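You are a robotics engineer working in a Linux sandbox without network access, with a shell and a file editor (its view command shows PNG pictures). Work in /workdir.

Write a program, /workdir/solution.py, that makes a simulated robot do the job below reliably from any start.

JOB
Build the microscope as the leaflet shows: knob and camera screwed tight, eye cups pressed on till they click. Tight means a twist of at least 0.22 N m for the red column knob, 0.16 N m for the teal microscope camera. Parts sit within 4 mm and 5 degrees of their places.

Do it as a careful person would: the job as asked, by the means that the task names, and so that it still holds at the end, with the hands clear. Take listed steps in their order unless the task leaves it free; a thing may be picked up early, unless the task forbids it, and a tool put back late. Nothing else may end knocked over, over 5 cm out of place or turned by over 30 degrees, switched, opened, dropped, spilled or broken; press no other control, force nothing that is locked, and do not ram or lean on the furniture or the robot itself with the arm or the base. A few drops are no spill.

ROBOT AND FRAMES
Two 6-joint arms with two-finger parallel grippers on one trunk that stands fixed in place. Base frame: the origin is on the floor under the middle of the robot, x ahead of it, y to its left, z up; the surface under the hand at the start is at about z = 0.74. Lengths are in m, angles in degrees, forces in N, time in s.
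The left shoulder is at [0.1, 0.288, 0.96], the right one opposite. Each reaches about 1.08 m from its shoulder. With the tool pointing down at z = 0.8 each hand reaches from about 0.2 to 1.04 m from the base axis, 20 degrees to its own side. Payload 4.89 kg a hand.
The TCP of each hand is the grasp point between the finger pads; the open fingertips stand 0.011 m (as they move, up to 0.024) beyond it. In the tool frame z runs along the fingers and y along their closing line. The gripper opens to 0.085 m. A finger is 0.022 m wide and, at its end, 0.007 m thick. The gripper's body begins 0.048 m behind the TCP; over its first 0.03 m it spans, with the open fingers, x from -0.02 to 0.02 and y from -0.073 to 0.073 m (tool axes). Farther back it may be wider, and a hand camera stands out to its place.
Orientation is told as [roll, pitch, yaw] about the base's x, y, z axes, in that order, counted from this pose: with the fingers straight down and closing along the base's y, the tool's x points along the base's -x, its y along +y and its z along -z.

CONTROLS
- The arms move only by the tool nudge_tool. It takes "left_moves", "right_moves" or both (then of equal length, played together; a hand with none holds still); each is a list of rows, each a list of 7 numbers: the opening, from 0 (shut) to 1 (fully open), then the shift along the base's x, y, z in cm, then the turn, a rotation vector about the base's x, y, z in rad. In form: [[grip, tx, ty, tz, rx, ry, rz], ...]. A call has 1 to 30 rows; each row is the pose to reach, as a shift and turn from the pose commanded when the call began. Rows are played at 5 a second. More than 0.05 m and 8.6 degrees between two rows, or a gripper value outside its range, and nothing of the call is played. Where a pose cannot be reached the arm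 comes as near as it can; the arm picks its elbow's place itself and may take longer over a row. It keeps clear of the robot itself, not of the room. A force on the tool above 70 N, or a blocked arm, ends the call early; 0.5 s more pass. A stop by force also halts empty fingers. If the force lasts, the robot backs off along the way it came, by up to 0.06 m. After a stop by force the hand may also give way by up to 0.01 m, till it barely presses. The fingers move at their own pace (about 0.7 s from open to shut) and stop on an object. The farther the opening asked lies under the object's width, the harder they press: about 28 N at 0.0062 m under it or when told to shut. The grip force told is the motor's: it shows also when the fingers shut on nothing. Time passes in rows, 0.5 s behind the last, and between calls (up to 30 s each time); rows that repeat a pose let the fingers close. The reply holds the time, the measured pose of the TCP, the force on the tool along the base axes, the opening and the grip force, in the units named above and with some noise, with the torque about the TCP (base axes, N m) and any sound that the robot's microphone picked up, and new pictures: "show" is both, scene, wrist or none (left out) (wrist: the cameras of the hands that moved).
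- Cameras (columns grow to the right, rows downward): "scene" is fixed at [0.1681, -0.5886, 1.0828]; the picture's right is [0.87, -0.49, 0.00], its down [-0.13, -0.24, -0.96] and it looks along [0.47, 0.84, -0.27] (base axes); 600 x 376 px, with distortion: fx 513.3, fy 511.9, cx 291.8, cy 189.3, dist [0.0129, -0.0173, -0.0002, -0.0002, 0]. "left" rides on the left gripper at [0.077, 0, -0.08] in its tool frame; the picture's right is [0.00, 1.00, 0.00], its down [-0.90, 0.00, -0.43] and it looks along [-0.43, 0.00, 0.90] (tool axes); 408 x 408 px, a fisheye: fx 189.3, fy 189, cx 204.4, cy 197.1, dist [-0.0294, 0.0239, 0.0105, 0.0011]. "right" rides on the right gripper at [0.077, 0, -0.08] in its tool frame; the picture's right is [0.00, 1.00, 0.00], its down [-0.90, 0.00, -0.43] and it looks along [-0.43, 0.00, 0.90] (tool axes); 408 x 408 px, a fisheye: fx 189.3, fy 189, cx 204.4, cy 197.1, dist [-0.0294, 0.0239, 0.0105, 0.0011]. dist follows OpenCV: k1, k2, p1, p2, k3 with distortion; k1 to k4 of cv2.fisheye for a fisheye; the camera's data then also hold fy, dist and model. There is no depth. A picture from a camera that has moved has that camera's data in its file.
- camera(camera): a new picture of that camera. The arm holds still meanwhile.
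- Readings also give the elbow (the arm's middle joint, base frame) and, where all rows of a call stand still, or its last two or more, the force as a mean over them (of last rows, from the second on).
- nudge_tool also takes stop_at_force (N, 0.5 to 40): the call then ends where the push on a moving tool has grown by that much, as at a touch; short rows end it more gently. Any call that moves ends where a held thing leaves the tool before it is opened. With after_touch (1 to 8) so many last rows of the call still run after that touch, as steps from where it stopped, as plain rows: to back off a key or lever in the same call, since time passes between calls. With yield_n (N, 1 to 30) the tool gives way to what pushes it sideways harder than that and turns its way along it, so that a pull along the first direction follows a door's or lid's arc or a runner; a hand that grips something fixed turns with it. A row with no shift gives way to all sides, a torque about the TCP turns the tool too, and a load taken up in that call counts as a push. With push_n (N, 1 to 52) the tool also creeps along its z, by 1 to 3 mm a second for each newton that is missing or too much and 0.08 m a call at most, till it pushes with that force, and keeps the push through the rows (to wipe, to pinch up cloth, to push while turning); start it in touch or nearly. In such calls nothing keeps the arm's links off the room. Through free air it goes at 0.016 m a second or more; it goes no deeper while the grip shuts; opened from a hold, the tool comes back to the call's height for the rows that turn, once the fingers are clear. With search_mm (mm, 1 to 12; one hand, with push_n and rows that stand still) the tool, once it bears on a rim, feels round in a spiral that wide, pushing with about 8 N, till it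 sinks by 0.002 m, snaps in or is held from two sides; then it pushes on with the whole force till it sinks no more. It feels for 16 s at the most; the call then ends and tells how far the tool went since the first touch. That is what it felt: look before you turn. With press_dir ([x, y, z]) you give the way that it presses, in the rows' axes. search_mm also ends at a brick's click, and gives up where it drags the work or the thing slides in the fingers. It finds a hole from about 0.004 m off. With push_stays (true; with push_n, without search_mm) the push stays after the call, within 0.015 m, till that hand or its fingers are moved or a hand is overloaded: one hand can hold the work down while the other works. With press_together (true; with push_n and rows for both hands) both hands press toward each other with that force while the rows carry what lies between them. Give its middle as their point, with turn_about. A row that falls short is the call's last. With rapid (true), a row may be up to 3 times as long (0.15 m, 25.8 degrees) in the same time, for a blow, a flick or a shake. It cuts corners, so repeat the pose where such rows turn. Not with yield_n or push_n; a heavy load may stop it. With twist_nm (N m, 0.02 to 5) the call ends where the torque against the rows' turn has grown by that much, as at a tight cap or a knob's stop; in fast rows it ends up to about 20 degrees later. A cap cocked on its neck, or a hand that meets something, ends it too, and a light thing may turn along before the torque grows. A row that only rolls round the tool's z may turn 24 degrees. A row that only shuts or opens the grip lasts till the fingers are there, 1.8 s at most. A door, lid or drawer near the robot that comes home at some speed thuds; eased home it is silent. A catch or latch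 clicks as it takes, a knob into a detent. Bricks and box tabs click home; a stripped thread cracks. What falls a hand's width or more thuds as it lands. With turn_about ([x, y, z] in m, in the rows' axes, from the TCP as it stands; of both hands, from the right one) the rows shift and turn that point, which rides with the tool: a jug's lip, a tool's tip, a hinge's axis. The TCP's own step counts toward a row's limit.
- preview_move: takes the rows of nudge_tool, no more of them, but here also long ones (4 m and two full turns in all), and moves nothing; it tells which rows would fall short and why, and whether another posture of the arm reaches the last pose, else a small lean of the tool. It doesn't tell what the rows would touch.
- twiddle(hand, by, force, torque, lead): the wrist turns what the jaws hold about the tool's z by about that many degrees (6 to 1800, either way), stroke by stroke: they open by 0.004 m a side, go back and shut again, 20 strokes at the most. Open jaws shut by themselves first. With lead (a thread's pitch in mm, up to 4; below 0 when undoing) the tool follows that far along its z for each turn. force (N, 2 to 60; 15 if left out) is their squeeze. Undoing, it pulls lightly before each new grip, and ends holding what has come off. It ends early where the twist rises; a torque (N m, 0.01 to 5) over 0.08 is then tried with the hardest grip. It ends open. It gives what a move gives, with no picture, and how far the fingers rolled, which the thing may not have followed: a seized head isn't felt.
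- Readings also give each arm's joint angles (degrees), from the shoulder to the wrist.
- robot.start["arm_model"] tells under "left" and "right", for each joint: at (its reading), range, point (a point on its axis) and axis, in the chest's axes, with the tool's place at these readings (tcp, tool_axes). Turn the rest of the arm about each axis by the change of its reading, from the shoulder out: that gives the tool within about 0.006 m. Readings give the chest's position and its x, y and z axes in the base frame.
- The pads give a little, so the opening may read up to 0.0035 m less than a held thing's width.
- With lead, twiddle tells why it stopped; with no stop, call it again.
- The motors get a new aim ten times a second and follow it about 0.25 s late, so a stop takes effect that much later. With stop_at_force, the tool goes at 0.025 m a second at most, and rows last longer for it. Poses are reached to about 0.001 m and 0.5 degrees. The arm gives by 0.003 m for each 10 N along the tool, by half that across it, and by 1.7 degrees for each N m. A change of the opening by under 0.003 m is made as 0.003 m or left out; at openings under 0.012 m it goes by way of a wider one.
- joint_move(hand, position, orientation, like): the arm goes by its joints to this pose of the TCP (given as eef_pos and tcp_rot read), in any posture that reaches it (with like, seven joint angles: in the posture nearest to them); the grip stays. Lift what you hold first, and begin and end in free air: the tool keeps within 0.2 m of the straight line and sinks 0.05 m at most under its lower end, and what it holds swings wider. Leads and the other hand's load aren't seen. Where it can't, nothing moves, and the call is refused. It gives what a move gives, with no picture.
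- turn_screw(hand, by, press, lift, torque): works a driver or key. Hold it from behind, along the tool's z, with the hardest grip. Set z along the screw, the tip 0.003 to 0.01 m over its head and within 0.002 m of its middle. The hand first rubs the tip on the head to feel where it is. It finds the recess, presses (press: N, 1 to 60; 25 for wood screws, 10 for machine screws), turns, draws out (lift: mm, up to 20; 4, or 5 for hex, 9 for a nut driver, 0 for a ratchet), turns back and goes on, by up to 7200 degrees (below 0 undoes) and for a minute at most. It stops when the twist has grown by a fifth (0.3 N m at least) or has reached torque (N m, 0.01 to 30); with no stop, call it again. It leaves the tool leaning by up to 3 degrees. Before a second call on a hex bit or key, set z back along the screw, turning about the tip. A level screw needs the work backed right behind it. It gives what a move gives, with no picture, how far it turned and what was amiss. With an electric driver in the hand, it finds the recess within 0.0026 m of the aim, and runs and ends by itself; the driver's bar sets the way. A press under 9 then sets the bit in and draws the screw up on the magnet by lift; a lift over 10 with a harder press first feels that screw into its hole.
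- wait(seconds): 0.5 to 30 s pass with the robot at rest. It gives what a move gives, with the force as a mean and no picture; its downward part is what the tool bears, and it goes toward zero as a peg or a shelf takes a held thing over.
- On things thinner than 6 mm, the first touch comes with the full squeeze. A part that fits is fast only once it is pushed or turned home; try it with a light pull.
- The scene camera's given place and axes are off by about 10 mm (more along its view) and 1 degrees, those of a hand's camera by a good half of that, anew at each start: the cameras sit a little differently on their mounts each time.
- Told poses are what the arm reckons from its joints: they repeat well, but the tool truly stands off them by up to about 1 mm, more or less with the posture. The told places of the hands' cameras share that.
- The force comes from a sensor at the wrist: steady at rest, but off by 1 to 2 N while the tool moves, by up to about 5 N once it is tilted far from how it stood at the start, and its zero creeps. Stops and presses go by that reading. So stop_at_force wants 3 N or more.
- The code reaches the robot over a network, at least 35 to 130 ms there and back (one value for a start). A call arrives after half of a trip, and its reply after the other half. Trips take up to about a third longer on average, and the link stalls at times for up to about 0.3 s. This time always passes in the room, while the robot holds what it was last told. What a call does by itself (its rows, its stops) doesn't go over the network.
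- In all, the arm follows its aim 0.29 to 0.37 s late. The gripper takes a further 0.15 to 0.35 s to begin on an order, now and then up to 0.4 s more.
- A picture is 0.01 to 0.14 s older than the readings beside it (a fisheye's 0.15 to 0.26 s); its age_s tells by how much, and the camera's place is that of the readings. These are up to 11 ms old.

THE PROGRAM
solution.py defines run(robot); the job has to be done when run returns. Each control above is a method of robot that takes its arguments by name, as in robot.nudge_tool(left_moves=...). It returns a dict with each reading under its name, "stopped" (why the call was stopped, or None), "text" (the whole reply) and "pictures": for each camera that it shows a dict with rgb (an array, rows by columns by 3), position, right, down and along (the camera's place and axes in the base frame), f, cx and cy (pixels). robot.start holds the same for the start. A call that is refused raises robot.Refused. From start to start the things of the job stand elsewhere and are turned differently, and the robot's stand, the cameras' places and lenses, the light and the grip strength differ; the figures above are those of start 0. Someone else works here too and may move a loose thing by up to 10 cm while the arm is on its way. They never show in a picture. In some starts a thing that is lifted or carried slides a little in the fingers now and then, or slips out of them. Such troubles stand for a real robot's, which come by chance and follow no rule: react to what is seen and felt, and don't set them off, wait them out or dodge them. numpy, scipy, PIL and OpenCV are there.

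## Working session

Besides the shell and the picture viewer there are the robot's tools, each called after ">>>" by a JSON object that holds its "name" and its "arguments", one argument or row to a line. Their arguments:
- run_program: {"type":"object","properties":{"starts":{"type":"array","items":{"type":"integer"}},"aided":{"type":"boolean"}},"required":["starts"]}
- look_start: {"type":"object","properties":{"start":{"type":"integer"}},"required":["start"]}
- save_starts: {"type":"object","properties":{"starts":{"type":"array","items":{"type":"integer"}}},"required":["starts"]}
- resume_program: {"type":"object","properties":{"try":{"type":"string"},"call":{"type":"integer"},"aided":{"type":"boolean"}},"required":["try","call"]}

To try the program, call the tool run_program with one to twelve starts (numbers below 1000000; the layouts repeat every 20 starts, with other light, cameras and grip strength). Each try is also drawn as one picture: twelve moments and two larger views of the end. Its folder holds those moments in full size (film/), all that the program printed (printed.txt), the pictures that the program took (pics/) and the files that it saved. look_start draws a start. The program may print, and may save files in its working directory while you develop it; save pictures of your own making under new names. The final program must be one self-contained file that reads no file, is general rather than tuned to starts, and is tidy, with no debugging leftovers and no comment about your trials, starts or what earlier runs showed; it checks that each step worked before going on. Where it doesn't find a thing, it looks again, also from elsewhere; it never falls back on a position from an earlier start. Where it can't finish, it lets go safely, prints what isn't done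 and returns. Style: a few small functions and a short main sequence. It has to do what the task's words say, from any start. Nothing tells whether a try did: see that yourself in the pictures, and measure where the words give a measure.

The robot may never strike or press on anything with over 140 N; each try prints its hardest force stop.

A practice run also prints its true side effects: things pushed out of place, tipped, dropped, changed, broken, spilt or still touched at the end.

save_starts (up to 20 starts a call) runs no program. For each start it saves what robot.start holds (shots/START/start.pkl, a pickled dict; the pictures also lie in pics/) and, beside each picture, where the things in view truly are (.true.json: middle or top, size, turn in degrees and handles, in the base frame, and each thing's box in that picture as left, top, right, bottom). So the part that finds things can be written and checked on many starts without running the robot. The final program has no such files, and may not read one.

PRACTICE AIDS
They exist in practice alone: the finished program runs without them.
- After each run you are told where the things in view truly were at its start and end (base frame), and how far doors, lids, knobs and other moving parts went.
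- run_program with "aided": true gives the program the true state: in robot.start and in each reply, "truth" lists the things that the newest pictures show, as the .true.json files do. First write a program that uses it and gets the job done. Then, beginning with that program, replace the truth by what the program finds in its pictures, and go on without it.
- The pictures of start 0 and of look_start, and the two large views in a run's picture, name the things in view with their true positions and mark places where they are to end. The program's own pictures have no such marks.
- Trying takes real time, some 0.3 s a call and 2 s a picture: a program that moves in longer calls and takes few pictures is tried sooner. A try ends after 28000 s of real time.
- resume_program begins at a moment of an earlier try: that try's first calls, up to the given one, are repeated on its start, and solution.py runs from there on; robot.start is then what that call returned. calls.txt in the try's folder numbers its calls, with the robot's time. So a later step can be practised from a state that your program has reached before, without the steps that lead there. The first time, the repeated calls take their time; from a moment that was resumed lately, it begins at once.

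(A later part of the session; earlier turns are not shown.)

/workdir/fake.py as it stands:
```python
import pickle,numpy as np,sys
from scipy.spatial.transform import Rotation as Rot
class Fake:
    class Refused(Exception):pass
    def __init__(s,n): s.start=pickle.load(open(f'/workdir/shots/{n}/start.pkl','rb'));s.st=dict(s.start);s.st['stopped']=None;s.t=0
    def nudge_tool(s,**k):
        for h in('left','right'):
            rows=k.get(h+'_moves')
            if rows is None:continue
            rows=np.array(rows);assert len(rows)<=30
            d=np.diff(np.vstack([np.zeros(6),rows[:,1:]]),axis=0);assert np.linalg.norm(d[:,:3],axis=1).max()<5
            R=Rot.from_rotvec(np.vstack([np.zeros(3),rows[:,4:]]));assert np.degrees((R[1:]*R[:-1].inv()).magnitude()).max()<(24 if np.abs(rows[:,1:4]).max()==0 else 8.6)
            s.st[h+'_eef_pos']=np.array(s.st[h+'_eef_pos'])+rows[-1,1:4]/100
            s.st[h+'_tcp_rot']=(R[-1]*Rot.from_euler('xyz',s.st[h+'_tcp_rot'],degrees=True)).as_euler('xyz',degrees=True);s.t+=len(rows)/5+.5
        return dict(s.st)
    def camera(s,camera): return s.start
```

```bash
cd /workdir && cat src/m6_task.py
```

```text
# ---------------------------------------------------------------- taking and carrying parts

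def line(start, end, step):
    """Poses from one pose to another, no more than a step apart, with a rest at the end."""
    gap, origin = difference(start, end), start[:3, 3]
    count = int(max(norm(gap[:3]) / step, norm(gap[3:]) / 5)) + 1
    return [shift(*origin) @ motion(gap * min(1, k / count)) @ shift(*-origin) @ start for k in range(1, count + 2)]


def slide(arm, goal, step=20, **options):
    return arm.play(line(arm.pose, goal, step), **options)


def grip(arm, opening):
    arm.opening = opening
    arm.play([arm.pose] * 2)


def see_part(world, view, part):
    """Fit a part on the bench to a close view; mark it as missing if it matches badly, or better somewhere near."""
    others = [other for other in world.things if other is not part]
    match = locate(part, [view], others)
    part.missing = match.share < 0.36
    if slant(part.pose) < 1:
        chart = world.chart([view], part.pose[:3, 3], 60)
        rival = Thing(part.name, next(chart.guesses(probes_of(part.name, SAME), others, period_of(part.name, SAME)))[1])
        count = locate(rival, [view], others).count
        part.missing |= count > (2 if part in world.confirmed else 1.3) * match.count
        log("rival", count, match.count, difference(part.pose, rival.pose))  #D
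    return match


def take(world, plan):
    """Check a part and its neighbours from close by, and grip it."""
    arm, grasp, part = plan.arm, plan.grasp, plan.part
    part.pose, arm.opening, arm.grasp = plan.source, grasp.ajar, grasp
    world.go(arm, part.pose @ grasp.tool @ shift(z=-BACK))
    view = world.look(arm)
    match = see_part(world, view, part)
    log("before grasp", match.share, difference(plan.source, part.pose)); snap(world, view, "pre")  #D
    if part in world.confirmed and match.share < 0.36:
        part.pose, part.missing = plan.source, match.share < 0.2
    world.inspect(view)
    if any(thing.missing for thing in world.things):
        raise Trouble("something is not where it was")
    tool = part.pose @ grasp.tool
    slide(arm, tool @ shift(z=20 - BACK))
    blocked = slide(arm, tool, stop_at_force=6)
    if not blocked:
        grip(arm, SQUEEZE.get(part.name, 0))
    log("gripped", blocked, arm.width, arm.read("grip_force"), feel(arm), difference(arm.pose, tool))  #D
    if blocked or abs(arm.width - grasp.width) > 3.8:
        grip(arm, grasp.ajar)
        slide(arm, tool @ shift(z=-BACK))
        part.missing = True
        raise Trouble(f"the hand did not get hold of the {part.name}")
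    arm.load, arm.hold, arm.source = part, inv(arm.pose) @ part.pose, part.pose


def see_hold(arm, view):
    """Find how the load sits in the hand: as it was gripped, unless a slid pose matches clearly better."""
    part, gripped = arm.load, arm.pose @ arm.hold
    slid = Thing(part.name, gripped)
    starts = [arm.pose @ shift(z=z) @ turn("y", tilt) @ arm.hold for z, tilt in ((0, 0), (6, 0), (0, 8), (0, -8))]
    loose = refit(slid, [view], [], starts, (3, 1, 5, 1, 6, 1), (6, 4, 3, 2, 1.5), arm.pose)
    firm = refit(part, [view], [], [gripped], (2, 1, 0, 0, 0, 0), (3, 2, 1.5), arm.pose)
    log("hold", firm.share, firm.count, difference(SAME, inv(arm.pose) @ part.pose @ inv(arm.hold))[:2], "loose", loose.share, loose.count, difference(SAME, inv(arm.pose) @ slid.pose @ inv(arm.hold)), arm.width, "SLID" * bool(loose.count > 1.3 * firm.count))  #D
    if loose.count > 1.3 * firm.count:
        part.pose = slid.pose
    arm.hold = inv(arm.pose) @ part.pose


def height(arm, seat):
    return (inv(seat) @ arm.pose @ arm.hold)[2, 3]


def lower(arm, seat, z, step, force):
    """Move the load along its seat's axis to a height, or till it bears; tell the height that it got to."""
    slide(arm, shift(*(z - height(arm, seat)) * seat[:3, 2]) @ arm.pose, step, stop_at_force=force)
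    log("lower", z, "at", difference(SAME, inv(seat) @ arm.pose @ arm.hold), feel(arm), heard(arm)[:30])  #D
    return height(arm, seat)


def release(arm, opening):
    part, arm.load = arm.load, None
    part.pose = arm.pose @ arm.hold
    grip(arm, opening)
    slide(arm, arm.pose @ shift(z=-BACK))


def set_down(world, arm, spot):
    """Put the load on the bench."""
    part = arm.load
    world.go(arm, LIFT @ spot @ inv(arm.hold))
    view = world.look(arm)
    see_hold(arm, view)
    snap(world, view, "carry")  #D
    slide(arm, shift(z=18) @ spot @ inv(arm.hold))
    slide(arm, shift(z=-8) @ spot @ inv(arm.hold), 2, stop_at_force=4)
    log("lowered", difference(spot, arm.pose @ arm.hold), feel(arm))  #D
    release(arm, arm.grasp.ajar)
    part.pose, view = spot, world.look(arm)
    match = see_part(world, view, part)
    log("set down", match.share, part.missing, difference(spot, part.pose)); snap(world, view, "down")  #D


# ---------------------------------------------------------------- fitting parts

# A part, the part that takes it, its seat in that one's frame, and how deep it goes in.
Step = namedtuple("Step", "part host seat depth")
STEPS = [Step("heat pad", "base", shift(0, -35, 18), 17), Step("board holder", "base", shift(0, -35, 26), 9),
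         *pair(lambda s: Step("jaw", "board holder", shift(28 * s), 12)),
         Step("long spacer", "base", shift(0, 75, 48), 140), Step("ring light", "base", shift(0, 12, 88), 100),
         Step("focus arm", "base", shift(0, 15, 116), 72), Step("short spacer", "base", shift(0, 75, 166), 22),
         Step("knob", "base", shift(0, 75, 188), 12), Step("zoom body", "focus arm", shift(0, -50, -15), 33),
         Step("head", "zoom body", shift(0, -5.3, 74.3), 10),
         *pair(lambda s: Step("eyepiece", "head", tube_mouth(s) @ shift(z=-20), 20)),
         *[Step("eye cup", "eyepiece", shift(z=43), 6)] * 2,
         Step("adapter", "head", shift(0, 23.3, 31.5), 20), Step("camera", "adapter", shift(z=37.3), 6)]
HOVER = 16

# The opening to hold a soft part with, so that it stays round.
SQUEEZE = {"eye cup": 31.5}

# The twist that counts as tight, the twist to stop at, the push to turn with, and how much deeper to grip for that.
# The adapter is loose in its tube: only a firm push, with the camera deep in the hand, keeps it from turning along.
Thread = namedtuple("Thread", "tight limit push sink")
THREADS = {"knob": Thread(0.27, 0.33, 3, 0), "camera": Thread(0.19, 0.21, 38, 30)}


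def aim(world, arm, host, seat, depth):
    """Bring the load over its seat, by what the camera shows of both; tell the seat's pose."""
    world.go(arm, host.pose @ seat @ shift(z=depth + HOVER) @ inv(arm.hold))
    view, base = world.look(arm), world.built[0]
    before = host.pose  #D
    see_hold(arm, view)
    match = locate(base, [view], world.things, (2, 2, 0, 0, 0, 1), (3, 2, 1.5), riders=world.built)
    log("stack", match.share, difference(SAME, inv(before) @ host.pose)); snap(world, view, "hover")  #D
    if match.share < 0.2 and base not in world.confirmed:
        base.missing = True
        raise Trouble("the microscope is not where it was")
    if host is not base:
        match = locate(host, [view], world.things, (0.5, 0.5, 0, 0, 0, 0.5), (2, 1.5), host.pose)
        log("host", match.share, difference(SAME, inv(before) @ host.pose))  #D
    for z in depth + HOVER - 2, depth + 2:
        slide(arm, host.pose @ seat @ shift(z=z) @ inv(arm.hold), 6)
    return host.pose @ seat


def insert(arm, seat, depth):
    """Slide the load home, feeling round wherever it catches."""
    level = depth
    for _ in range(3):
        if level > 24:
            lower(arm, seat, level - 4, 1, 8)
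        if lower(arm, seat, -3, 1 if level < 24 else 3, 8) < 1.5:
            return True
        arm.play([arm.pose] * 3, push_n=8, search_mm=3, press_dir=(-seat[:3, 2]).tolist())
        level = height(arm, seat)
        log("search", difference(SAME, inv(seat) @ arm.pose @ arm.hold), feel(arm), heard(arm))  #D
    return level < np.clip(depth / 3, 4, 10)


def roll(arm, degrees, step, **options):
    """Turn the hand about its own axis, clockwise as seen from behind it."""
    angles = np.linspace(0, degrees, int(abs(degrees) / step) + 2)[1:]
    return arm.send([np.r_[0, 0, 0, arm.pose[:3, 2] * angle] for angle in angles], **options)


def regrip(arm, seat, sink):
    """Open the hand, turn it back by whole quarter turns and grip again, that much deeper than at first."""
    level, above = max(0.5, height(arm, seat)), (seat @ arm.grasp.tool)[:3, 3]
    grip(arm, 62)
    slide(arm, shift(*above + [0, 0, level] - arm.pose[:3, 3]) @ arm.pose)
    roll(arm, -90 * ((165 - arm.posture(arm.pose)[5]) // 90), 22)
    slide(arm, shift(*above + [0, 0, level - sink] - arm.pose[:3, 3]) @ arm.pose)
    grip(arm, 0)
    arm.hold = shift(z=-sink) @ inv(arm.grasp.tool)


def screw(arm, seat, thread):
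    """Run the load down its thread stroke by stroke, and tighten it."""
    lower(arm, seat, -1, 1, 4)
    push, stopped = 3, None
    for stroke in range(24):
        zero, room = arm.read("torque")[2], min(arm.posture(arm.pose)[5] + 160, 330)
        if stopped:
            stopped = roll(arm, 32, 2.5, push_n=push, twist_nm=thread.limit)
            twist = abs(arm.read("torque")[2] - zero)
            log("tighten", twist, height(arm, seat), arm.posture(arm.pose)[5], feel(arm), arm.width, heard(arm)[:60])  #D
            if (stopped or twist > thread.tight) and height(arm, seat) < 3:
                return True
            stopped = twist > 0.12
        else:
            stopped = roll(arm, room, 12, push_n=push, twist_nm=0.15)
            log("stroke", difference(SAME, inv(seat) @ arm.pose @ arm.hold)[:3], arm.posture(arm.pose)[5], feel(arm), arm.width, heard(arm)[:60])  #D
        push = thread.push if stroke else 3
        regrip(arm, seat, thread.sink if stroke else 0)
    return False


def square_up(world, arm, seat):
    """Turn the camera, with the adapter under it, till its socket lies as in the leaflet."""
    regrip(arm, seat, 0)
    view, socket = world.look(arm), Thing("socket", arm.pose @ arm.hold)
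    snap(world, view, "socket")  #D
    match = refit(socket, [view], [], [socket.pose, socket.pose @ turn("z", 90)], (2, 2, 0, 0, 0, 0), (3, 2))
    log("socket", match.share, difference(world.built[0].pose, socket.pose))  #D
    roll(arm, difference(world.built[0].pose, socket.pose)[5] % 180, 8)


def press(arm, seat):
    """Press an eye cup on with a fingertip on either side of its rim, till it snaps."""
    start, axis, lean = arm.pose, seat[:3, 2], arm.pose[:3, 0] @ seat[:3, 2]
    touch = shift(*seat[:3, 3] + 15.8 * axis - start[:3, 3]) @ start @ shift(11 * np.sign(lean.round(1)), 0, -tip_length(26))
    arm.opening = 26
    slide(arm, touch @ shift(z=-30))
    slide(arm, shift(*6 * axis) @ touch)
    snapped = False
    for force in (20, 28, 35):
        slide(arm, shift(*-14 * axis) @ touch, 1.5, stop_at_force=force)
        log("press", force, (inv(seat) @ arm.pose)[:3, 3] - (inv(seat) @ touch)[:3, 3], feel(arm))  #D
        if snapped := "snap" in arm.reply["text"]:
            break
        slide(arm, shift(*3 * axis) @ touch)
    slide(arm, start)
    return snapped


def look_at_seat(world, views, part, seat):
    """The pose of a part on its seat, if the pictures show it there, though perhaps only loosely."""
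    start = seat @ turn("z", difference(SAME, inv(seat) @ part.pose)[5])
    trial, others = Thing(part.name, start), set(world.things) - {part}
    match = refit(trial, views, others, [start, start @ shift(z=6)], (1, 1, 3, 2, 2, 2), (4, 3, 2, 1.5), start)
    log("on seat", len(views), match.share, difference(SAME, inv(start) @ trial.pose))  #D
    return trial.pose if match.share > (0.36 if len(views) == 1 else 0.28) else None


def sits_right(world, views, part, seat):
    pose = look_at_seat(world, views, part, seat)
    return pose is not None and (inv(seat) @ pose)[2, 3] < 3.2 and slant(inv(seat) @ pose) < 4.5


def seat_views(world, step, seat):
    return circle(world, seat[:3, 3] + [0, 0, step.depth + 110], 0)


def fit_load(world, arm, step, seat):
    """Put the load that hovers over its seat home, let go of it and look whether it stays."""
    part = arm.load
    if part.name in THREADS:
        if not screw(arm, seat, THREADS[part.name]):
            release(arm, arm.grasp.ajar)
            raise Defeat(f"the {part.name} did not get tight")
        if part.name == "camera":
            square_up(world, arm, seat)
    elif not (lower(arm, seat, -1, 1, 6) < 3.5 if part.name == "eye cup" else insert(arm, seat, step.depth)):
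        lower(arm, seat, step.depth + HOVER, 4, 15)
        raise Trouble(f"the {part.name} did not go in")
    release(arm, arm.grasp.ajar)
    if part.name == "eye cup" and not press(arm, seat):
        log("NO SNAP")  #D
        print("An eye cup was pressed on, but not heard to click.")
    part.pose, views = shift(*seat[:3, 3] - part.pose[:3, 3]) @ part.pose, [world.look(arm)]
    snap(world, views[0], "post")  #D
    if not sits_right(world, views, part, seat) and not sits_right(world, views + seat_views(world, step, seat), part, seat):
        part.missing = True
        raise Trouble(f"the {part.name} does not sit right")
    before = part.pose  #D
    match = locate(part, views, world.things, (1, 1, 0.3, 0.5, 0.5, 1), (3, 2, 1.5), part.pose)
    log("released", match.share, difference(SAME, inv(before) @ part.pose))  #D
    world.built.append(part)
    world.inspect(views[0])


def host_of(world, step):
    hosts = [thing for thing in world.built if thing.name == step.host]
    host = hosts[sum(thing.name == step.part for thing in world.built) % len(hosts)]
    if FOLDS.get(host.name) == 2 and abs(difference(host.pose, world.built[0].pose)[5]) > 90:
        host.pose = host.pose @ turn("z", 180)
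    return host


def is_at(part, seat, depth):
    x, y, z = (inv(seat) @ part.pose)[:3, 3]
    return np.hypot(x, y) < 5 and -5 < z < depth + 4


def choose(world, step, seat):
    """The plan for a step; a part that is on its seat already comes first."""
    parts = [part for part in world.named(step.part) if part not in world.built]
    parts = [part for part in parts if is_at(part, seat, step.depth)] or parts
    for planner in make_plan, plan_clearing:
        plan = cheapest(*(planner(world, part, seat, step.depth + HOVER, part.name in THREADS) for part in parts))
        if plan.arm:
            log("plan", plan.cost, plan.arm.name, plan.part.name, difference(DOWN, plan.grasp.tool), plan.grasp.width, "FERRY" * plan.ferry, slant(plan.source), slant(plan.target))  #D
            return plan
    raise Defeat(f"the {step.part} is out of reach")


def carry_out(world, step, plan, host):
    """Fit a step's part, or bring a part to a better spot."""
    take(world, plan)
    if is_at(plan.part, plan.target, step.depth) and not plan.ferry:
        return fit_load(world, plan.arm, step, plan.target)
    slide(plan.arm, LIFT @ plan.arm.pose)
    if plan.ferry:
        return set_down(world, plan.arm, plan.target)
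    return fit_load(world, plan.arm, step, aim(world, plan.arm, host, inv(host.pose) @ plan.target, step.depth))


def tidy(world, step, seat):
    """Put back what a hand still holds, free the hands and find what is missing."""
    for arm in world.arms:
        if arm.load:
            set_down(world, arm, arm.source)
        elif arm.grasp and world.clearance(arm, [arm.pose])[1] < 2:
            grip(arm, arm.grasp.ajar)
            slide(arm, arm.pose @ shift(z=-BACK))
    while thing := next((thing for thing in world.things if thing.missing), None):
        thing.missing, wanted = False, thing.name == step.part
        world.confirmed.add(thing)
        near = wanted and norm((thing.pose - seat)[:2, 3]) < 60
        if near and (pose := look_at_seat(world, seat_views(world, step, seat), thing, seat)) is not None:
            thing.pose = pose
        elif not find_again(world, thing) and wanted:
            raise Defeat(f"the {thing.name} is not to be found")


def build(world, step):
    """Do one step of the leaflet, in several attempts if need be."""
    count, world.confirmed, world.tried = len(world.built), set(), []
    for _ in range(14):
        checkpoint(world, "==== " + step.part)  #D
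        try:
            tidy(world, step, host_of(world, step).pose @ step.seat)
            host = host_of(world, step)
            plan = choose(world, step, host.pose @ step.seat)
            world.tried += [(plan.arm, pose @ plan.grasp.tool) for pose in (plan.source, plan.target)]
            carry_out(world, step, plan, host)
        except Trouble as trouble:
            log("TROUBLE", trouble)  #D
            print(f"{step.part}: {trouble}")
        if len(world.built) > count:
            return
    raise Defeat(f"the {step.part} could not be fitted")
```

```bash
cd /workdir && cat src/m3_arm.py src/m4_world.py src/m7_main.py
```

```text
# ---------------------------------------------------------------- the arms

# The arm's links are taken to be this much thicker than they are.
SLEEVE = 13


def tip_length(opening):
    """How far the fingertips stand beyond the TCP."""
    return np.sqrt(57.5 ** 2 - (opening / 2 - 5.5) ** 2) - 33


def balls(start, end, radius, count):
    return np.c_[np.linspace(start, end, count), np.full(count, radius)]


def hand_balls(opening):
    """Balls (x, y, z, radius) that fill the gripper and its camera, in the tool frame."""
    y, tip = opening / 2, tip_length(opening)
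    half = [balls((-8, y + 3.5, tip - 3.5), (8, y + 3.5, tip - 3.5), 3.5, 4),
            balls((20, 0, -95), (20, 8, -95), 15, 1), balls((0, 22, -90), (0, 22, -115), 20, 2)]
    for x in (-1, 1):
        half += [balls((5 * x, y + 7, tip - 12), (5 * x, y + 7, tip - 40), 7, 5),
                 balls((9 * x, y + 24, tip - 45), (9 * x, 58, -75), 11, 4),
                 balls((9 * x, y + 9, tip - 46), (9 * x, 14, -70), 9, 4),
                 balls((9 * x, 8, -59), (9 * x, 44, -84), 11, 3)]
    half += [balls((-44, 8, -94), (-44, 8, -108), 13, 2)]
    middle = [balls((45, 0, -102), (85, 0, -98), 20, 4), balls((0, 0, -120), (0, 0, -150), 39, 2)]
    return np.vstack(half + [np.vstack(half) * [1, -1, 1, 1]] + middle)


class Arm:
    """One arm with its camera. Its posture is (azimuth, reach, height, pitch, swing, roll)."""

    def __init__(self, robot, name):
        self.robot, self.name, self.reply = robot, name, robot.start
        self.side = 1 if name == "left" else -1
        self.shoulder = np.array([60.0, 420 * self.side, 960])
        self.mount, self.opening = np.zeros(6), 85.0
        self.load = self.hold = self.grasp = self.source = None

    def read(self, key):
        return np.array(self.reply[f"{self.name}_{key}"])

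    @property
    def pose(self):
        pose = shift(*1000 * self.read("eef_pos"))
        pose[:3, :3] = Rotation.from_euler("xyz", self.read("tcp_rot"), degrees=True).as_matrix()
        return pose @ DOWN

    @property
    def width(self):
        return 1000 * self.read("gripper_width")

    def posture(self, pose):
        x, y, z = pose[:3, 3] - 242 * pose[:3, 2] - self.shoulder
        ahead = np.sqrt(max(x * x + y * y - 134 ** 2, 1))
        azimuth = np.degrees(np.arctan2(y, x) + self.side * np.arctan2(134, ahead))
        m = turn("z", -azimuth) @ pose @ DOWN
        pitch, swing, roll = np.arctan2(m[0, 2], m[2, 2]), -np.arcsin(m[1, 2]), np.arctan2(m[1, 0], m[1, 1])
        return np.r_[azimuth, ahead - 100 * np.cos(pitch), z + 100 * np.sin(pitch), np.degrees([pitch, swing, roll])]

    def links(self, posture):
        """The poses of the shoulder, the wrist's first joint, its middle and the tool."""
        azimuth, reach, height, pitch, swing, roll = posture
        shoulder = shift(*self.shoulder) @ turn("z", azimuth)
        wrist = shoulder @ shift(reach, 0, height) @ turn("y", pitch)
        middle = wrist @ shift(100, -134 * self.side) @ turn("x", swing)
        return shoulder, wrist, middle, middle @ turn("z", roll) @ DOWN @ shift(z=242)

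    def pose_of(self, posture):
        return self.links(posture)[-1]

    @staticmethod
    def reaches(posture):
        _, reach, height, pitch, swing, roll = posture
        return (190 < np.hypot(reach, height) < 808 and reach > 110 and -95 < pitch < 50
                and abs(swing) < 65 and abs(roll) < 168)

    def arm_balls(self, posture):
        shoulder, wrist, middle, _ = self.links(posture)
        span = np.hypot(*posture[1:3])
        rise = np.arctan2(posture[2], posture[1]) + np.arccos(min(1, (425 ** 2 + span ** 2 - 392 ** 2) / (850 * span)))
        elbow, inward = 425 * np.array([np.cos(rise), 0, np.sin(rise)]), np.array([0, -self.side, 0])
        return np.vstack([balls(*apply(shoulder, np.array([138 * inward, elbow + 138 * inward])), 60 + SLEEVE, 8),
                          balls(apply(shoulder, elbow), wrist[:3, 3], 48 + SLEEVE, 10),
                          balls(*apply(wrist, np.outer([-10, 134], inward)), 48 + SLEEVE, 5),
                          balls(*apply(middle, np.array([[-100, 0, 0], [-50, 0, 0]])), 45 + SLEEVE, 2),
                          balls(*apply(middle, np.array([[0, 0, 20], [0, 0, -60]])), 43 + SLEEVE, 4)])

    def body(self, pose, opening):
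        """Balls that fill the arm and its hand at a pose."""
        hand = hand_balls(opening)
        return np.vstack([self.arm_balls(self.posture(pose)), np.c_[apply(pose, hand[:, :3]), hand[:, 3]]])

    def send(self, steps, **options):
        """Play shifts and turns from the present pose; tell why the arm stopped, if it did."""
        rows = [[self.opening / 85, *(step[:3] / 10), *np.radians(step[3:])] for step in steps]
        self.reply = self.robot.nudge_tool(**{f"{self.name}_moves": np.array(rows).tolist()}, **options)
        if self.reply["stopped"] and not options: log("STOPPED", heard(self), self.width)  #D
        if "heard" in self.reply["text"] or "leant" in self.reply["text"]: log("HEARD", heard(self), self.posture(self.pose))  #D
        if self.load and (self.width < 2 or "left the tool" in self.reply["text"]):
            part, self.load = self.load, None
            part.pose, part.missing = shift(*(self.pose @ self.hold)[:2, 3], TABLE), True
            raise Trouble(f"the {part.name} slipped out of the hand")
        return self.reply["stopped"]

    def play(self, poses, **options):
        """Go through poses that lie a row apart, till something stops the arm."""
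        for first in range(0, len(poses), 30):
            if self.send([difference(self.pose, pose) for pose in poses[first:first + 30]], **options):
                break
        return self.reply["stopped"]

    def sweep(self, postures):
        """Poses a row apart along a line through postures."""
        poses = [self.pose_of(postures[0])]
        for start, end in zip(postures, postures[1:]):
            fine = [self.pose_of(posture) for posture in np.linspace(start, end, 7)]
            steps = np.array([difference(a, b) for a, b in zip(fine, fine[1:])])
            count = int(6 * max(norm(steps[:, :3], axis=1).max() / 42, norm(steps[:, 3:], axis=1).max() / 7.5)) + 1
            poses += [self.pose_of(posture) for posture in np.linspace(start, end, count + 1)[1:]]
        return poses[1:]


# ---------------------------------------------------------------- the room, and ways through it

def box(low, high):
    low, high = np.array(low, float), np.array(high, float)
    return [Prism(rect(*(high - low)[:2], 0, *(high + low)[:2] / 2), low[2], high[2], "")]


class World:
    """The arms, the room and the things that have been found."""

    def __init__(self, robot):
        self.robot, self.arms = robot, [Arm(robot, "left"), Arm(robot, "right")]
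        self.views = [View(arm, robot.start["pictures"][arm.name]) for arm in self.arms]
        self.things, self.built, self.confirmed, self.tried = [], [], set(), []
        self.place_room(30)

    def place_room(self, doubt):
        """The bench stands in a corner; the side wall in front of it carries a cabinet."""
        self.bench = find_bench(self.views)
        walls = (box((-1500, -doubt, -900), (900, 300, 1500)) + box((700 - doubt, -1800, -900), (900, 0, 1500))
                 + box((-900, -175 - doubt, 290), (-335, 0, 630)))
        self.room = [Thing("bench", self.bench, box((0, -1500, -60), (700, 0, 0))), Thing("walls", self.bench, walls),
                     Thing("stand", SAME, box((-60, -530, 700), (165, 530, 800)))]

    def other(self, arm):
        return self.arms[arm is self.arms[0]]

    def named(self, name):
        return [thing for thing in self.things if thing.name == name]

    def gap(self, balls, ignore=(), least=30.0):
        """The least distance between some balls and the things round them, up to a limit."""
        for thing in self.room + self.things:
            near = balls[norm(balls[:, :3] - thing.pose[:3, 3], axis=1) < thing.radius + balls[:, 3] + least]
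            if len(near) and thing not in ignore:
                least = min(least, (distance(thing.shape, apply(inv(thing.pose), near[:, :3])) - near[:, 3]).min())
        return least

    def clearance(self, arm, poses):
        """How close the arm's links, and its hand with the load, come to anything at these poses."""
        bodies = [arm.body(pose, max(arm.width, arm.opening)) for pose in poses]
        if arm.load:
            bodies += [at_height(apply(pose @ arm.hold, arm.load.points[::2]), 1) for pose in poses]
        bodies = np.vstack(bodies)
        return np.array([self.gap(bodies[which], [arm.load]) for which in (bodies[:, 3] > 45, bodies[:, 3] <= 45)])

    def crowding(self, arm, poses):
        """The least distance from the other arm at these poses."""
        theirs = self.other(arm).body(self.other(arm).pose, 85)
        mine = np.vstack([arm.body(pose, 85) for pose in poses])
        theirs, mine = theirs[theirs[:, 3] > 10], mine[mine[:, 3] > 10]
        return (norm(mine[:, None, :3] - theirs[:, :3], axis=2) - mine[:, None, 3] - theirs[:, 3]).min()

    def route(self, arm, goal):
        """Poses that lead clear of everything to the goal, or None."""
        ends = arm.posture(arm.pose), arm.posture(goal)
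        margins, best = self.clearance(arm, [arm.pose, goal]) - 1, (0, None)
        lifts = [[raised(arm, end, z, reach) for end in ends]
                 for reach in (800, 550, 380) for z in (900, 970, 1040, 1110, 1180)] + [[]]
        for vias in lifts if arm.reaches(ends[1]) else ():
            poses = arm.sweep([ends[0], *vias, ends[1]])
            gaps = self.clearance(arm, poses)
            spare = (gaps.clip(None, 15) - margins.clip(None, [-4, 4])).min()
            if (spare > best[0] or (gaps > margins.clip(None, 15)).all()) and self.crowding(arm, poses[::-2]) > 20:
                best = spare + 1, poses
                if (gaps > margins.clip(None, 15)).all():
                    break
        return best[1]

    def go(self, arm, goal):
        poses = self.route(arm, goal)
        if not poses:
            self.park(self.other(arm))
            poses = self.route(arm, goal)
        if not poses:
            raise Trouble(f"the {arm.name} arm has no free way")
        stopped = arm.play(poses + [goal] * 2)
        if stopped or norm(difference(arm.pose, goal)) > 8:
            raise Trouble(f"the {arm.name} arm did not get there ({stopped})")

    def park(self, arm):
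        """Fold an arm up, as far to its own side as the room allows."""
        for azimuth in range(30, -70, -10):
            goal = arm.pose_of([azimuth * arm.side, 270, 440, 0, 0, 0])
            if self.clearance(arm, [goal]).min() > 25 and (poses := self.route(arm, goal)):
                return norm(difference(arm.pose, goal)) < 10 or arm.play(poses)

    def look(self, arm):
        return View(arm, self.robot.camera(camera=arm.name)["pictures"][arm.name])

    def inspect(self, view):
        """Mark the loose things that a picture does not show where they were."""
        for thing in set(self.things[2:]) - {*self.built, *self.confirmed, view.arm.load}:
            if norm(thing.pose[:3, 3] - view.pose[:3, 3]) < 420 and in_sight(view, thing, self.things) > 0.5:
                trial = Thing(thing.name, thing.pose)
                share = locate(trial, [view], set(self.things) - {thing}, (2, 2, 0, 0, 0, 3), (3, 1.5)).share
                if share < 0.3 and not thing.missing: log("MISSING", thing.name, share); snap(self, view, "missing")  #D
                thing.missing |= share < 0.3

    def chart(self, views, place, half):
        """The chart of a square round a place."""
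        return Chart(views, self.bench @ shift(*apply(inv(self.bench), place)[:2] - half), 2 * half, 2 * half)


def raised(arm, posture, z, reach):
    """The posture with the tool at least that high and the arm stretched no farther than that."""
    height = min(posture[2] + max(0, z - arm.pose_of(posture)[2, 3]), 620)
    return np.r_[posture[0], min(posture[1], reach, np.sqrt(795 ** 2 - height ** 2)), height, posture[3:]]


# ---------------------------------------------------------------- looking round

LEANS = [(0, -22, 0), (65, 8, -12), (140, 0, 15), (35, 20, 0), (-50, -8, 18), (-120, 10, -15)]
CLOSE_LEANS = [(0, -10, 0), (90, 0, 10), (160, 0, 0), (-90, 0, -10)]
SEARCH_ORDER = ["base", "heat pad", "focus arm", "ring light", "zoom body", "head", "board holder", "knob", "camera",
                "jaw", "jaw", "long spacer", "eyepiece", "eyepiece", "short spacer", "adapter", "eye cup", "eye cup"]


def glance(world, arm, spot, lean):
    """A picture from about that spot, with the hand leant by (roll, pitch, swing); None if there is no way."""
    azimuth = arm.posture(shift(*spot) @ DOWN)[0]
    attitude = turn("z", azimuth) @ turn("y", lean[1]) @ turn("x", lean[2]) @ turn("z", lean[0]) @ DOWN
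    middle = apply(world.bench, np.array([100, -520, 0]))
    pulls = [(middle - spot) * [1, 1, 0], (arm.shoulder - spot) * [1, 1, 0]]
    shifts = [a * pulls[0] + b * pulls[1] for a in np.linspace(0, 1, 11) for b in np.linspace(0, 0.4, 11)]
    for goal in (shift(*(spot + pull)) @ attitude for pull in sorted(shifts, key=norm)):
        if arm.reaches(arm.posture(goal)) and (world.clearance(arm, [goal]) > [10, 20]).all():
            with contextlib.suppress(Trouble):
                world.go(arm, goal)
                return world.look(arm)
            break
    return None


def tour(world):
    """Pictures of the whole bench, taken with both hands."""
    spots, views = apply(world.bench, np.c_[[130, 340] * 6, np.linspace(-150, -850, 12), [260] * 12]), []
    for arm, share in zip(world.arms[::-1], (spots[6:], spots[5::-1])):
        world.park(world.other(arm))
        views += filter(None, (glance(world, arm, spot, lean) for spot, lean in zip(share, LEANS)))
    return views


def circle(world, place, radius):
    """Pictures from all round a place."""
    arm = min(world.arms, key=lambda arm: norm(arm.shoulder - place) - 150 * (arm is world.builder))
    spots = place + radius * np.array([[0, 1, 0], [-1, 0, 0], [0, -1, 0], [1, 0, 0]])
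    return list(filter(None, (glance(world, arm, spot, lean) for spot, lean in zip(spots, CLOSE_LEANS))))


def find_again(world, thing):
    """Look for a thing, however it may lie: round its last place, farther round, and then all over the bench."""
    place, views = apply(thing.pose, thing.points.mean(0)) * [1, 1, 0] + [0, 0, TABLE + 230], []
    group, least = (world.built, 0.15) if thing in world.built else ([thing], 0.27)
    others = [other for other in world.things if other not in group and not other.missing]
    for radius in (0, 120, 250, 900):
        views += circle(world, place, radius) if radius < 900 else tour(world)
        chart = world.chart(views, place, 130 + thing.radius + radius) if radius < 900 else whole_chart(world, views)
        results = [chart.find(thing.name, others, rest) for rest in ([SAME] if group is world.built else rests(thing.name))]
        match, pose = max(results, key=lambda result: result[0])
        log("again", thing.name, np.array([r[0] for r in results]), pose[:3, 3], slant(pose), difference(thing.pose, pose)); [snap(world, v, "again") for v in views[-4:]]  #D
        if match > least:
            move = pose @ inv(thing.pose)
            for each in group:
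                each.pose = move @ each.pose
            for view in views:
                world.inspect(view)
            return True
    return False


def whole_chart(world, views):
    return Chart(views, world.bench @ shift(0, -1040), 640, 1040)


def survey(world):
    """Look the bench over with both hands, calibrate their cameras and find all the things."""
    unknown = box((0, -1500, 0), (700, 0, 205)) + box((470, -1500, 0), (700, 0, 320))
    world.room.append(Thing("unknown", world.bench, unknown))
    world.views += tour(world)
    for arm in world.arms:
        calibrate(arm, [view for view in world.views if view.arm is arm])
    world.place_room(0)
    chart = whole_chart(world, world.views)
    for name in ("leaflet", "power supply"):
        world.things.append(Thing(name, next(chart.guesses(front_probes(name)))[1]))
    for name in SEARCH_ORDER:
        match, pose = chart.find(name, world.things)
        log("found", name, match, pose)  #D
        world.things.append(Thing(name, pose))
    world.built = world.named("base")
    world.builder = min(world.arms, key=lambda arm: norm(arm.shoulder - world.built[0].pose[:3, 3]))
    world.views += circle(world, apply(world.built[0].pose, np.array([0, -20, 250])), 0)
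    match = adjust(world.builder, world.views, world.things[2:], world.things[2:])
    log("adjust", match.share, world.builder.mount)  #D
    adjust(world.other(world.builder), world.views, [], world.things[2:])


# ---------------------------------------------------------------- the job

def clear_off(world):
    """Put down what the hands hold, and draw them away."""
    for arm in world.arms:
        with contextlib.suppress(Trouble):
            if arm.load:
                set_down(world, arm, arm.source)
        with contextlib.suppress(Trouble):
            world.park(arm)


def run(robot):
    world = World(robot)
    try:
        survey(world)
        for step in STEPS:
            build(world, step)
        print("The microscope is built.")
    except (Defeat, Trouble, robot.Refused) as reason:
        print(f"Stopped, as {reason}. Not fitted:", ", ".join(step.part for step in STEPS[max(0, len(world.built) - 1):]))
    clear_off(world)
```

```bash
cd /workdir && cat src/m5_plan.py src/dev.py src/d_main.py mk.py
```

```text
# ---------------------------------------------------------------- choosing grasps

TILTS = (0, 10, -10, 20, -20, 30, -30, 40, -40, 50, -50)
BACK, ROUGH, LIFT = 85, 10, shift(z=40)

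# Where the pads go (x, y and their lowest z), the turns of the closing line from the part's y, the width, a handicap,
# the hand's tilts, and how much wider it opens. A rough grip only serves to move a part on the bench.
Grip = namedtuple("Grip", "x y low yaws width cost tilts ajar", defaults=(0, TILTS, 12))
GRIPS = {
    "heat pad": [Grip(x, 0, 1.5, [0], 50, abs(x) / 20) for x in (0, -20, 20)],
    "board holder": [Grip(0, 0, 2, [0], 50), Grip(0, 0, 4, [90], 39.3, 4, ajar=6)],
    "jaw": [Grip(0, 0, 14, [90], 16), Grip(0, 0, 14.5, [0], 40, 0.5), Grip(0, 0, 2, [0], 40, ROUGH, ())],
    "long spacer": [Grip(0, 0, 20, [0], 36)],
    "short spacer": [Grip(0, 0, 5, [0], 36)],
    "ring light": [Grip(0, y, 1.5, [90, 270], 28.2, abs(y - 18) / 10) for y in (10, 18, 26)]
    + [Grip(0, 63, 8, [90, 270], 40, 3), Grip(0, 63, 11.5, [0, 180], 40, 4)],
    "focus arm": [Grip(0, 56, 26, [90, 270], 44), Grip(0, 26, 22, [90, 270], 72.6, 1),
                  Grip(0, 45, 24, [0, 180], 73.8, 4)],
    "knob": [Grip(0, 0, 3, [0], 33.6)],
    "zoom body": [Grip(0, 0, 50, [0], 56), Grip(0, 0, 44, [90], 69.5, 1)],
    "head": [Grip(0, 22, 7, [90, 270], 56), Grip(0, 23.3, 32, range(0, 360, 30), 30, 3),
             Grip(0, 7.2, 4, [0, 180], 64, ROUGH, ())],
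    "eyepiece": [Grip(0, 0, 23, [0], 30)],
    "eye cup": [Grip(0, 0, 4, [0], 33.8)],
    "adapter": [Grip(0, 0, 23, [0], 30.3)],
    "camera": [Grip(0, 0, 23, [0], 37.8)],
}
Grasp = namedtuple("Grasp", "cost tool tilt width ajar")
Hold = namedtuple("Hold", "cost arm grasp pose")
Plan = namedtuple("Plan", "cost arm grasp part source target ferry")
NO_PLAN = Plan(np.inf, *[None] * 6)


def cheapest(*options):
    return min(options, key=lambda option: option[0])


def grasps(name, fallen):
    """The tool's poses in a part's frame. A fallen part may be taken from any side."""
    for grip in GRIPS[name]:
        tip, ajar = tip_length(grip.width), min(85, grip.width + grip.ajar)
        for tilt, yaw in itertools.product(grip.tilts, grip.yaws):
            height = grip.low + 11 * abs(np.sin(np.radians(tilt))) + 6 * np.cos(np.radians(tilt))
            tool = shift(grip.x, grip.y, height) @ turn("z", yaw) @ turn("y", tilt) @ DOWN @ shift(z=6 - tip)
            yield Grasp(grip.cost + abs(tilt) / 10, tool, tilt, grip.width, ajar)
        for tilt, yaw, depth in itertools.product(range(-165, 181, 15) if fallen else (), grip.yaws, (7, 0)):
            tool = shift(grip.x, grip.y, grip.low + 6) @ turn("z", yaw) @ turn("y", tilt) @ DOWN @ shift(z=depth - tip)
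            yield Grasp(ROUGH + grip.cost % ROUGH + 2 * (depth == 0), tool, tilt, grip.width, ajar)


def strain(arm, pose, grasp, lift):
    """How awkward it is to hold a part at a pose, lift it and draw back from it; infinite if out of reach."""
    tool = pose @ grasp.tool
    lean = 180 - slant(tool)
    postures = np.array([arm.posture(each) for each in (tool, lift @ tool, tool @ shift(z=-BACK))]) if lean < 82 else []
    if lean >= 82 or not all(map(arm.reaches, postures)):
        return np.inf
    stretch, roll = np.hypot(*postures[:, 1:3].T).max(), np.abs(postures[:, 5]).max()
    return max(0, stretch - 780) / 15 + (roll / 150) ** 2 + (grasp.cost >= ROUGH) * (lean / 40) ** 2


def tightness(world, arm, part, pose, grasp, lift):
    """How tight it is for the hand to come, grip and lift there; infinite if it would touch something."""
    tool = pose @ grasp.tool
    ajar = np.vstack([arm.body(tool @ shift(z=-z), grasp.ajar) for z in (0, 15, 35, 60, BACK)])
    balls = np.vstack([ajar] + [arm.body(shift(*k * lift[:3, 3]) @ tool, grasp.width) for k in np.linspace(0, 1, 4)])
    bare = balls - np.outer(balls[:, 3] > 45, [0, 0, 0, SLEEVE])
    if world.gap(bare, [part]) < 0.8 or (distance(part.shape, apply(inv(pose), ajar[:, :3])) - ajar[:, 3]).min() < 1.5:
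        return np.inf
    for each in balls, bare:
        each[each[:, 3] < 8, :3] += 8 * lift[:3, 3] / norm(lift[:3, 3])
    tries = sum(other is arm and norm(difference(tool, tried)) < 15 for other, tried in world.tried)
    return max(0, 10 - world.gap(balls, [part])) ** 2 / 20 + tries * (tries - 1) / 2 if world.gap(bare, [part]) > 2.5 else np.inf


def stance(world, arm, part, pose, grasp, lift):
    """The cost and the pose of the turn of a symmetric part that suits the arm best."""
    best = np.inf, None
    for cost, twin in sorted(((strain(arm, twin, grasp, lift), twin) for twin in twins(part.name, pose)), key=lambda o: o[0]):
        if cost < best[0] - 0.1:
            best = cheapest(best, (cost + askew(twin, grasp) + tightness(world, arm, part, twin, grasp, lift), twin))
    return best


def askew(pose, grasp):
    """A handicap for fingers that would not close level on a fallen part."""
    return (slant(pose) > 45) * 20 * (pose @ grasp.tool)[2, 1] ** 2


def holds(world, part, pose, lift):
    """The ways for either arm to hold a part at a pose, best first."""
    found = []
    for arm, grasp in itertools.product(world.arms, grasps(part.name, slant(pose) > 45)):
        cost, twin = stance(world, arm, part, pose, grasp, lift)
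        found.append(Hold(cost + grasp.cost + 2 * (arm is not world.builder), arm, grasp, twin))
    return sorted((hold for hold in found if hold.cost < np.inf), key=lambda hold: hold.cost)


def best_at(world, part, options, pose, limit=np.inf):
    """The best of some holds that serves at a pose on the bench too: the cost of both, the hold and that pose."""
    best = limit, None, None
    for hold in options:
        if hold.cost < best[0]:
            cost, twin = stance(world, hold.arm, part, pose, hold.grasp, LIFT)
            best = cheapest(best, (hold.cost + cost, hold, twin))
    return best


def free_spots(world, part, rest):
    """Poses on the bench with room round them for the part to lie that way, the roomiest first."""
    spots = []
    for x, y in itertools.product(range(70, 400, 30), range(-780, -100, 30)):
        for yaw in range(0, period_of(part.name, rest), 45):
            pose = world.bench @ shift(x, y) @ turn("z", yaw) @ rest
            points = apply(pose, part.points[::3])
            gap = world.gap(at_height(points, 0), [part, world.room[0]], 60)
            if gap > 18 and apply(inv(world.bench), points)[:, 0].min() > 25:
                spots.append((norm(pose[:3, 3] - part.pose[:3, 3]) / 100 - min(gap, 30) - gap / 15, pose))
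    return [pose for _, pose in sorted(spots, key=lambda spot: spot[0])]


def plan_ferry(world, part, pickings, fittings, best):
    """A way to stand a part up on a spot from where it can be fitted, if that is better than the best plan so far."""
    for count, spot in enumerate(free_spots(world, part, SAME) if pickings else ()):
        if best.cost < pickings[0].cost + fittings[0].cost + 2 + count / 25:
            break
        onward = best_at(world, part, fittings, spot, best.cost - pickings[0].cost - 2)[0] + 2
        cost, picking, target = best_at(world, part, pickings, spot, best.cost - onward) if onward < np.inf else [None] * 3
        if picking:
            best = Plan(cost + onward, picking.arm, picking.grasp, part, picking.pose, target, True)
    return best


def plan_turnover(world, part, pickings):
    """A way to lay a fallen part on its side, such that it can be stood up from there."""
    sides = [rest for rest in rests(part.name) if abs(rest[2, 2]) < 0.5]
    spots = [free_spots(world, part, rest)[:60] for rest in sides]
    for spot in itertools.chain(*zip(*spots)):
        cost, picking, target = best_at(world, part, pickings, spot)
        raisings = holds(world, part, spot, LIFT) if picking else []
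        if any(best_at(world, part, raisings, shift(*spot[:2, 3], TABLE) @ turn("z", yaw))[1] for yaw in (0, 90, 180, 270)):
            return Plan(cost + 100, picking.arm, picking.grasp, part, picking.pose, target, True)
    return NO_PLAN


def make_plan(world, part, seat, lift, upright):
    """The best way to bring a part to its seat, or else to a spot from where that can be done."""
    fittings = [hold for hold in holds(world, part, seat, shift(*lift * seat[:3, 2])) if not (upright and hold.grasp.tilt)]
    cost, fitting, source = best_at(world, part, fittings, part.pose)
    best = Plan(cost, fitting.arm, fitting.grasp, part, source, fitting.pose, False) if fitting else NO_PLAN
    if fittings and cost > fittings[0].cost + 3:
        pickings = holds(world, part, part.pose, LIFT)
        best = plan_ferry(world, part, pickings, fittings, best)
        if pickings and not best.arm and slant(part.pose) > 45:
            best = plan_turnover(world, part, pickings)
    return best


def plan_clearing(world, part, seat, lift, upright):
    """A way to move aside a neighbour that keeps the hand from a part."""
    middle, loose = apply(part.pose, part.points.mean(0)), set(world.things[2:]) - {part, *world.built}
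    for other in sorted(loose, key=lambda other: norm(other.pose[:3, 3] - middle))[:4]:
        pose, other.pose = other.pose, SAME
        helps = make_plan(world, part, seat, lift, upright).arm
        other.pose = pose
        pickings = holds(world, other, pose, LIFT) if helps else []
        for spot in free_spots(world, other, SAME) if pickings else ():
            cost, picking, target = best_at(world, other, pickings, spot) if norm(spot[:3, 3] - middle) > 200 else [None] * 3
            if picking:
                return Plan(cost, picking.arm, picking.grasp, other, picking.pose, target, True)
    return NO_PLAN


import pickle, time, traceback, base64, os
_LOG = open("log.txt", "w")
_SNAPS = []
class Counting:
    def __init__(self, robot, n=0):
        self._r, self.n, self.start, self.Refused, self.last = robot, n, robot.start, robot.Refused, robot.start
    def __getattr__(self, k):
        f = getattr(self._r, k)
        def call(**a):
            self.n += 1
            r = f(**a)
            if "time" in r: self.last = r
            if r.get("sound") or r.get("sounds"): log("SOUND", r.get("sound"), r.get("sounds"))
            return r
        return call
_R = None
def fmt(a):
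    if isinstance(a, np.ndarray):
        if a.shape == (4, 4): a = difference(SAME, a)
        return "[" + " ".join(f"{v:.2f}" for v in a.ravel()) + "]"
    return f"{a:.2f}" if isinstance(a, (float, np.floating)) else str(a)
def log(*a):
    print(f"{_R.n:4d} {_R.last.get('time', 0):6.1f}", *map(fmt, a), file=_LOG, flush=True)
def feel(arm):
    return np.r_[arm.read("ft_force"), arm.read("torque")]
def heard(arm):
    L = [l for l in arm.reply["text"].splitlines() if not l.startswith(("left_", "right_", "chest", "time", "left joints", "right joints"))]
    return " | ".join(l[:110] for l in L).replace("the force on the tool changed by as much as was asked; the commanded pose now ","F")
def state(world):
    T = world.things
    return dict(bench=world.bench, room=[(t.name, t.pose, [tuple(p) for p in t.shape]) for t in world.room],
                things=[(t.name, t.pose) for t in T], built=[T.index(t) for t in world.built],
                missing=[i for i, t in enumerate(T) if t.missing], grasps=[(a.grasp and tuple(a.grasp), a.source) for a in world.arms],
                builder=world.arms.index(world.builder),
                arms=[(a.mount, a.opening, T.index(a.load) if a.load else None, a.hold) for a in world.arms])
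def restore(robot, s):
    w = World.__new__(World)
    w.confirmed, w.tried = set(), []
    w.robot, w.arms, w.views, w.bench = robot, [Arm(robot, "left"), Arm(robot, "right")], [], s["bench"]
    w.room = [Thing(n, p, [Prism(*q) for q in sh]) for n, p, sh in s["room"]]
    w.things = [Thing(n, p) for n, p in s["things"]]
    for i in s.get("missing", ()): w.things[i].missing = True
    for a, (g, source) in zip(w.arms, s.get("grasps", ())): a.grasp, a.source = g and Grasp(*g), source
    w.built, w.builder = [w.things[i] for i in s["built"]], w.arms[s["builder"]]
    for a, t in zip(w.arms, s["arms"]):
        a.mount, a.opening, load, a.hold = t[0], *t[-3:]
        a.load = None if load is None else w.things[load]
    return w
def snap(world, view, tag):
    _SNAPS.append(dict(tag=tag, n=_R.n, picture=view.lens, hand=view.arm.name, tool=view.tool, width=view.width,
                       state=state(world), truth=_R.last.get("truth")))
def checkpoint(world, tag):
    pickle.dump(state(world), open(f"state_{_R.n}.pkl", "wb"))
    log("CHECKPOINT", tag)
def dev_run(robot, body, resume=None):
    global _R
    resume = min(resume, key=lambda r: abs(r[0] - robot.start["time"]))[1:] if resume and robot.start["time"] > 0 else None
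    _R = Counting(robot, resume[0] if resume else 0)
    world = restore(_R, pickle.loads(base64.b64decode(resume[1]))) if resume else None
    try:
        body(_R, world)
    except Exception:
        log(traceback.format_exc())
        print(traceback.format_exc()[-500:])
    pickle.dump(_SNAPS, open("snaps.pkl", "wb"))
    print("calls", _R.n, "cpu", round(time.process_time()))
def body(robot, world):
    if world is None:
        world = World(robot)
        survey(world)
        pickle.dump([dict(v.lens, hand=v.arm.name, tool=v.tool, width=v.width) for v in world.views], open("views.pkl", "wb"))
    for step in STEPS[len(world.built) - 1:LAST]:
        build(world, step)
    checkpoint(world, "end")
    if LAST == 17:
        clear_off(world)
def run(robot):
    dev_run(robot, body, RESUME)
"""python mk.py [last|final] [rundir:call ...] [main=file]"""
import sys,base64,re,os
M=sorted(f[:-3] for f in os.listdir('/workdir/src') if re.match(r'm\d.*\.py$',f))
M.sort(key=lambda m:m.split('_')[0])
src=''.join(open(f'/workdir/src/{m}.py').read() for m in M)
a=[x for x in sys.argv[1:] if '=' not in x];kw=dict(x.split('=') for x in sys.argv[1:] if '=' in x)
clean=''.join(l for l in src.splitlines(True) if not l.rstrip().endswith('#D'))
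open('/workdir/sol.py','w').write(clean)
if a and a[0]=='final':
    open('/workdir/solution.py','w').write(clean);sys.exit()
last=int(a[0]) if a else 17
res=[]
for x in a[1:]:
    run,call=x.split(':')
    t=[float(l.split()[1]) for l in open(f'/workdir/runs/{run}/log.txt') if l.split()[:1]==[call] and 'CHECKPOINT' in l][0]
    res.append((t,int(call),base64.b64encode(open(f'/workdir/runs/{run}/state_{call}.pkl','rb').read())))
open('/workdir/solution.py','w').write(src+open('/workdir/src/dev.py').read()+f'LAST={last}\nRESUME={res!r}\n'+open(f"/workdir/src/{kw.get('main','d_main')}.py").read())
```

```bash
cd /workdir && cat smoke.py | head -90; grep -n "stroke\|tighten\|lower" /tmp/smoke12/log.txt | tail -32 | head -12
```

```text
"""offline smoke test of solution.py with a kinematic robot and no vision"""
import sys,os,pickle,numpy as np,importlib.util
D=f'/tmp/smoke{sys.argv[1]}'
sys.path.insert(0,'/workdir');os.makedirs(D,exist_ok=True);os.chdir(D)
import fake
spec=importlib.util.spec_from_file_location('S','/workdir/solution.py');S=importlib.util.module_from_spec(spec);spec.loader.exec_module(S)
n=int(sys.argv[1]);W=pickle.load(open('/workdir/worlds.pkl','rb'))[n];T=W['things'];ARMS=[];rng=np.random.default_rng(0);P=float(sys.argv[2]) if len(sys.argv)>2 else 0
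init=S.Arm.__init__
def __init__(self,*a):init(self,*a);ARMS.append(self)
S.Arm.__init__=__init__
class F(fake.Fake):
    def wait(s,**k):return dict(s.st,text='')
    def nudge_tool(s,**k):
        r=super().nudge_tool(**k);stop=None
        for h,a in zip(('left','right'),ARMS):
            if k.get(h+'_moves'):
                o=k[h+'_moves'][-1][0]*.085;s.st[h+'_gripper_width']=o if o>.0059 and abs(o-.0315)>1e-5 or not a.grasp else a.grasp.width/1000
                if a.load and rng.random()<P/4:s.st[h+'_gripper_width']=0
        if k.get('twist_nm') and rng.random()<.3:stop='torque'
        return dict(s.st,text='snap',time=s.t,stopped=stop)
S.locate=lambda *a,**k:S.Match(.8 if rng.random()>P else .1,50)
S.calibrate=lambda *a,**k:0
S.adjust=lambda *a,**k:S.Match(.8,50)
used=[]
S.find_bench=lambda v:W['bench']
def find(self,name,others,rest=S.SAME):
    if rest is not S.SAME:return .1,rest
    for i,(k,Q) in enumerate(T):
        if k==name and not any(o.name==k and (np.linalg.norm(o.pose[:3,3]-Q[:3,3])<5 or o.pose[2,3]>745 and i==[j for j,t in enumerate(T) if t[0]==k][0]) for o in others):return .8,Q
    used.append(-1);return .8,W['bench']@S.shift(30,-590+70*len(used))
def guesses(self,probes,*a):
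    yield .5,dict(T)['leaflet' if 'white' in probes else 'power supply']
S.Chart.find=find;S.Chart.guesses=guesses
F.Refused=type('Refused',(Exception,),{})
S.run(F(n))
69: 104  183.6 lower 136 at [0.00 -0.00 136.00 -0.00 0.00 0.00] [0.00 0.00 0.00 0.00 0.00 0.00] snap
70: 106  194.2 lower -3 at [0.00 -0.00 -3.00 -0.00 0.00 0.00] [0.00 0.00 0.00 0.00 0.00 0.00] snap
80: 120  215.3 lower 96 at [-0.00 -0.00 96.00 0.00 0.00 0.00] [0.00 0.00 0.00 0.00 0.00 0.00] snap
81: 122  223.3 lower -3 at [-0.00 -0.00 -3.00 0.00 0.00 0.00] [0.00 0.00 0.00 0.00 0.00 0.00] snap
91: 137  248.3 lower 68 at [-0.00 -0.00 68.00 0.00 0.00 0.00] [0.00 0.00 0.00 0.00 0.00 0.00] snap
92: 138  253.8 lower -3 at [-0.00 -0.00 -3.00 0.00 0.00 0.00] [0.00 0.00 0.00 0.00 0.00 0.00] snap
102: 152  277.5 lower -3 at [-0.00 0.00 -3.00 0.00 0.00 0.00] [0.00 0.00 0.00 0.00 0.00 0.00] snap
112: 166  296.6 lower -1 at [0.00 0.00 -1.00 0.00 0.00 0.00] [0.00 0.00 0.00 0.00 0.00 0.00] snap
113: 167  299.9 stroke [-0.00 0.00 -1.00] -160.00 [0.00 0.00 0.00 0.00 0.00 0.00] 33.60 snap
114: 173  309.7 tighten 0.00 0.50 78.00 [0.00 0.00 0.00 0.00 0.00 0.00] 33.60 snap
115: 179  318.5 stroke [0.00 0.00 0.50] -160.00 [0.00 0.00 0.00 0.00 0.00 0.00] 33.60 snap
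116: 185  328.3 tighten 0.00 0.50 78.00 [0.00 0.00 0.00 0.00 0.00 0.00] 33.60 snap
```

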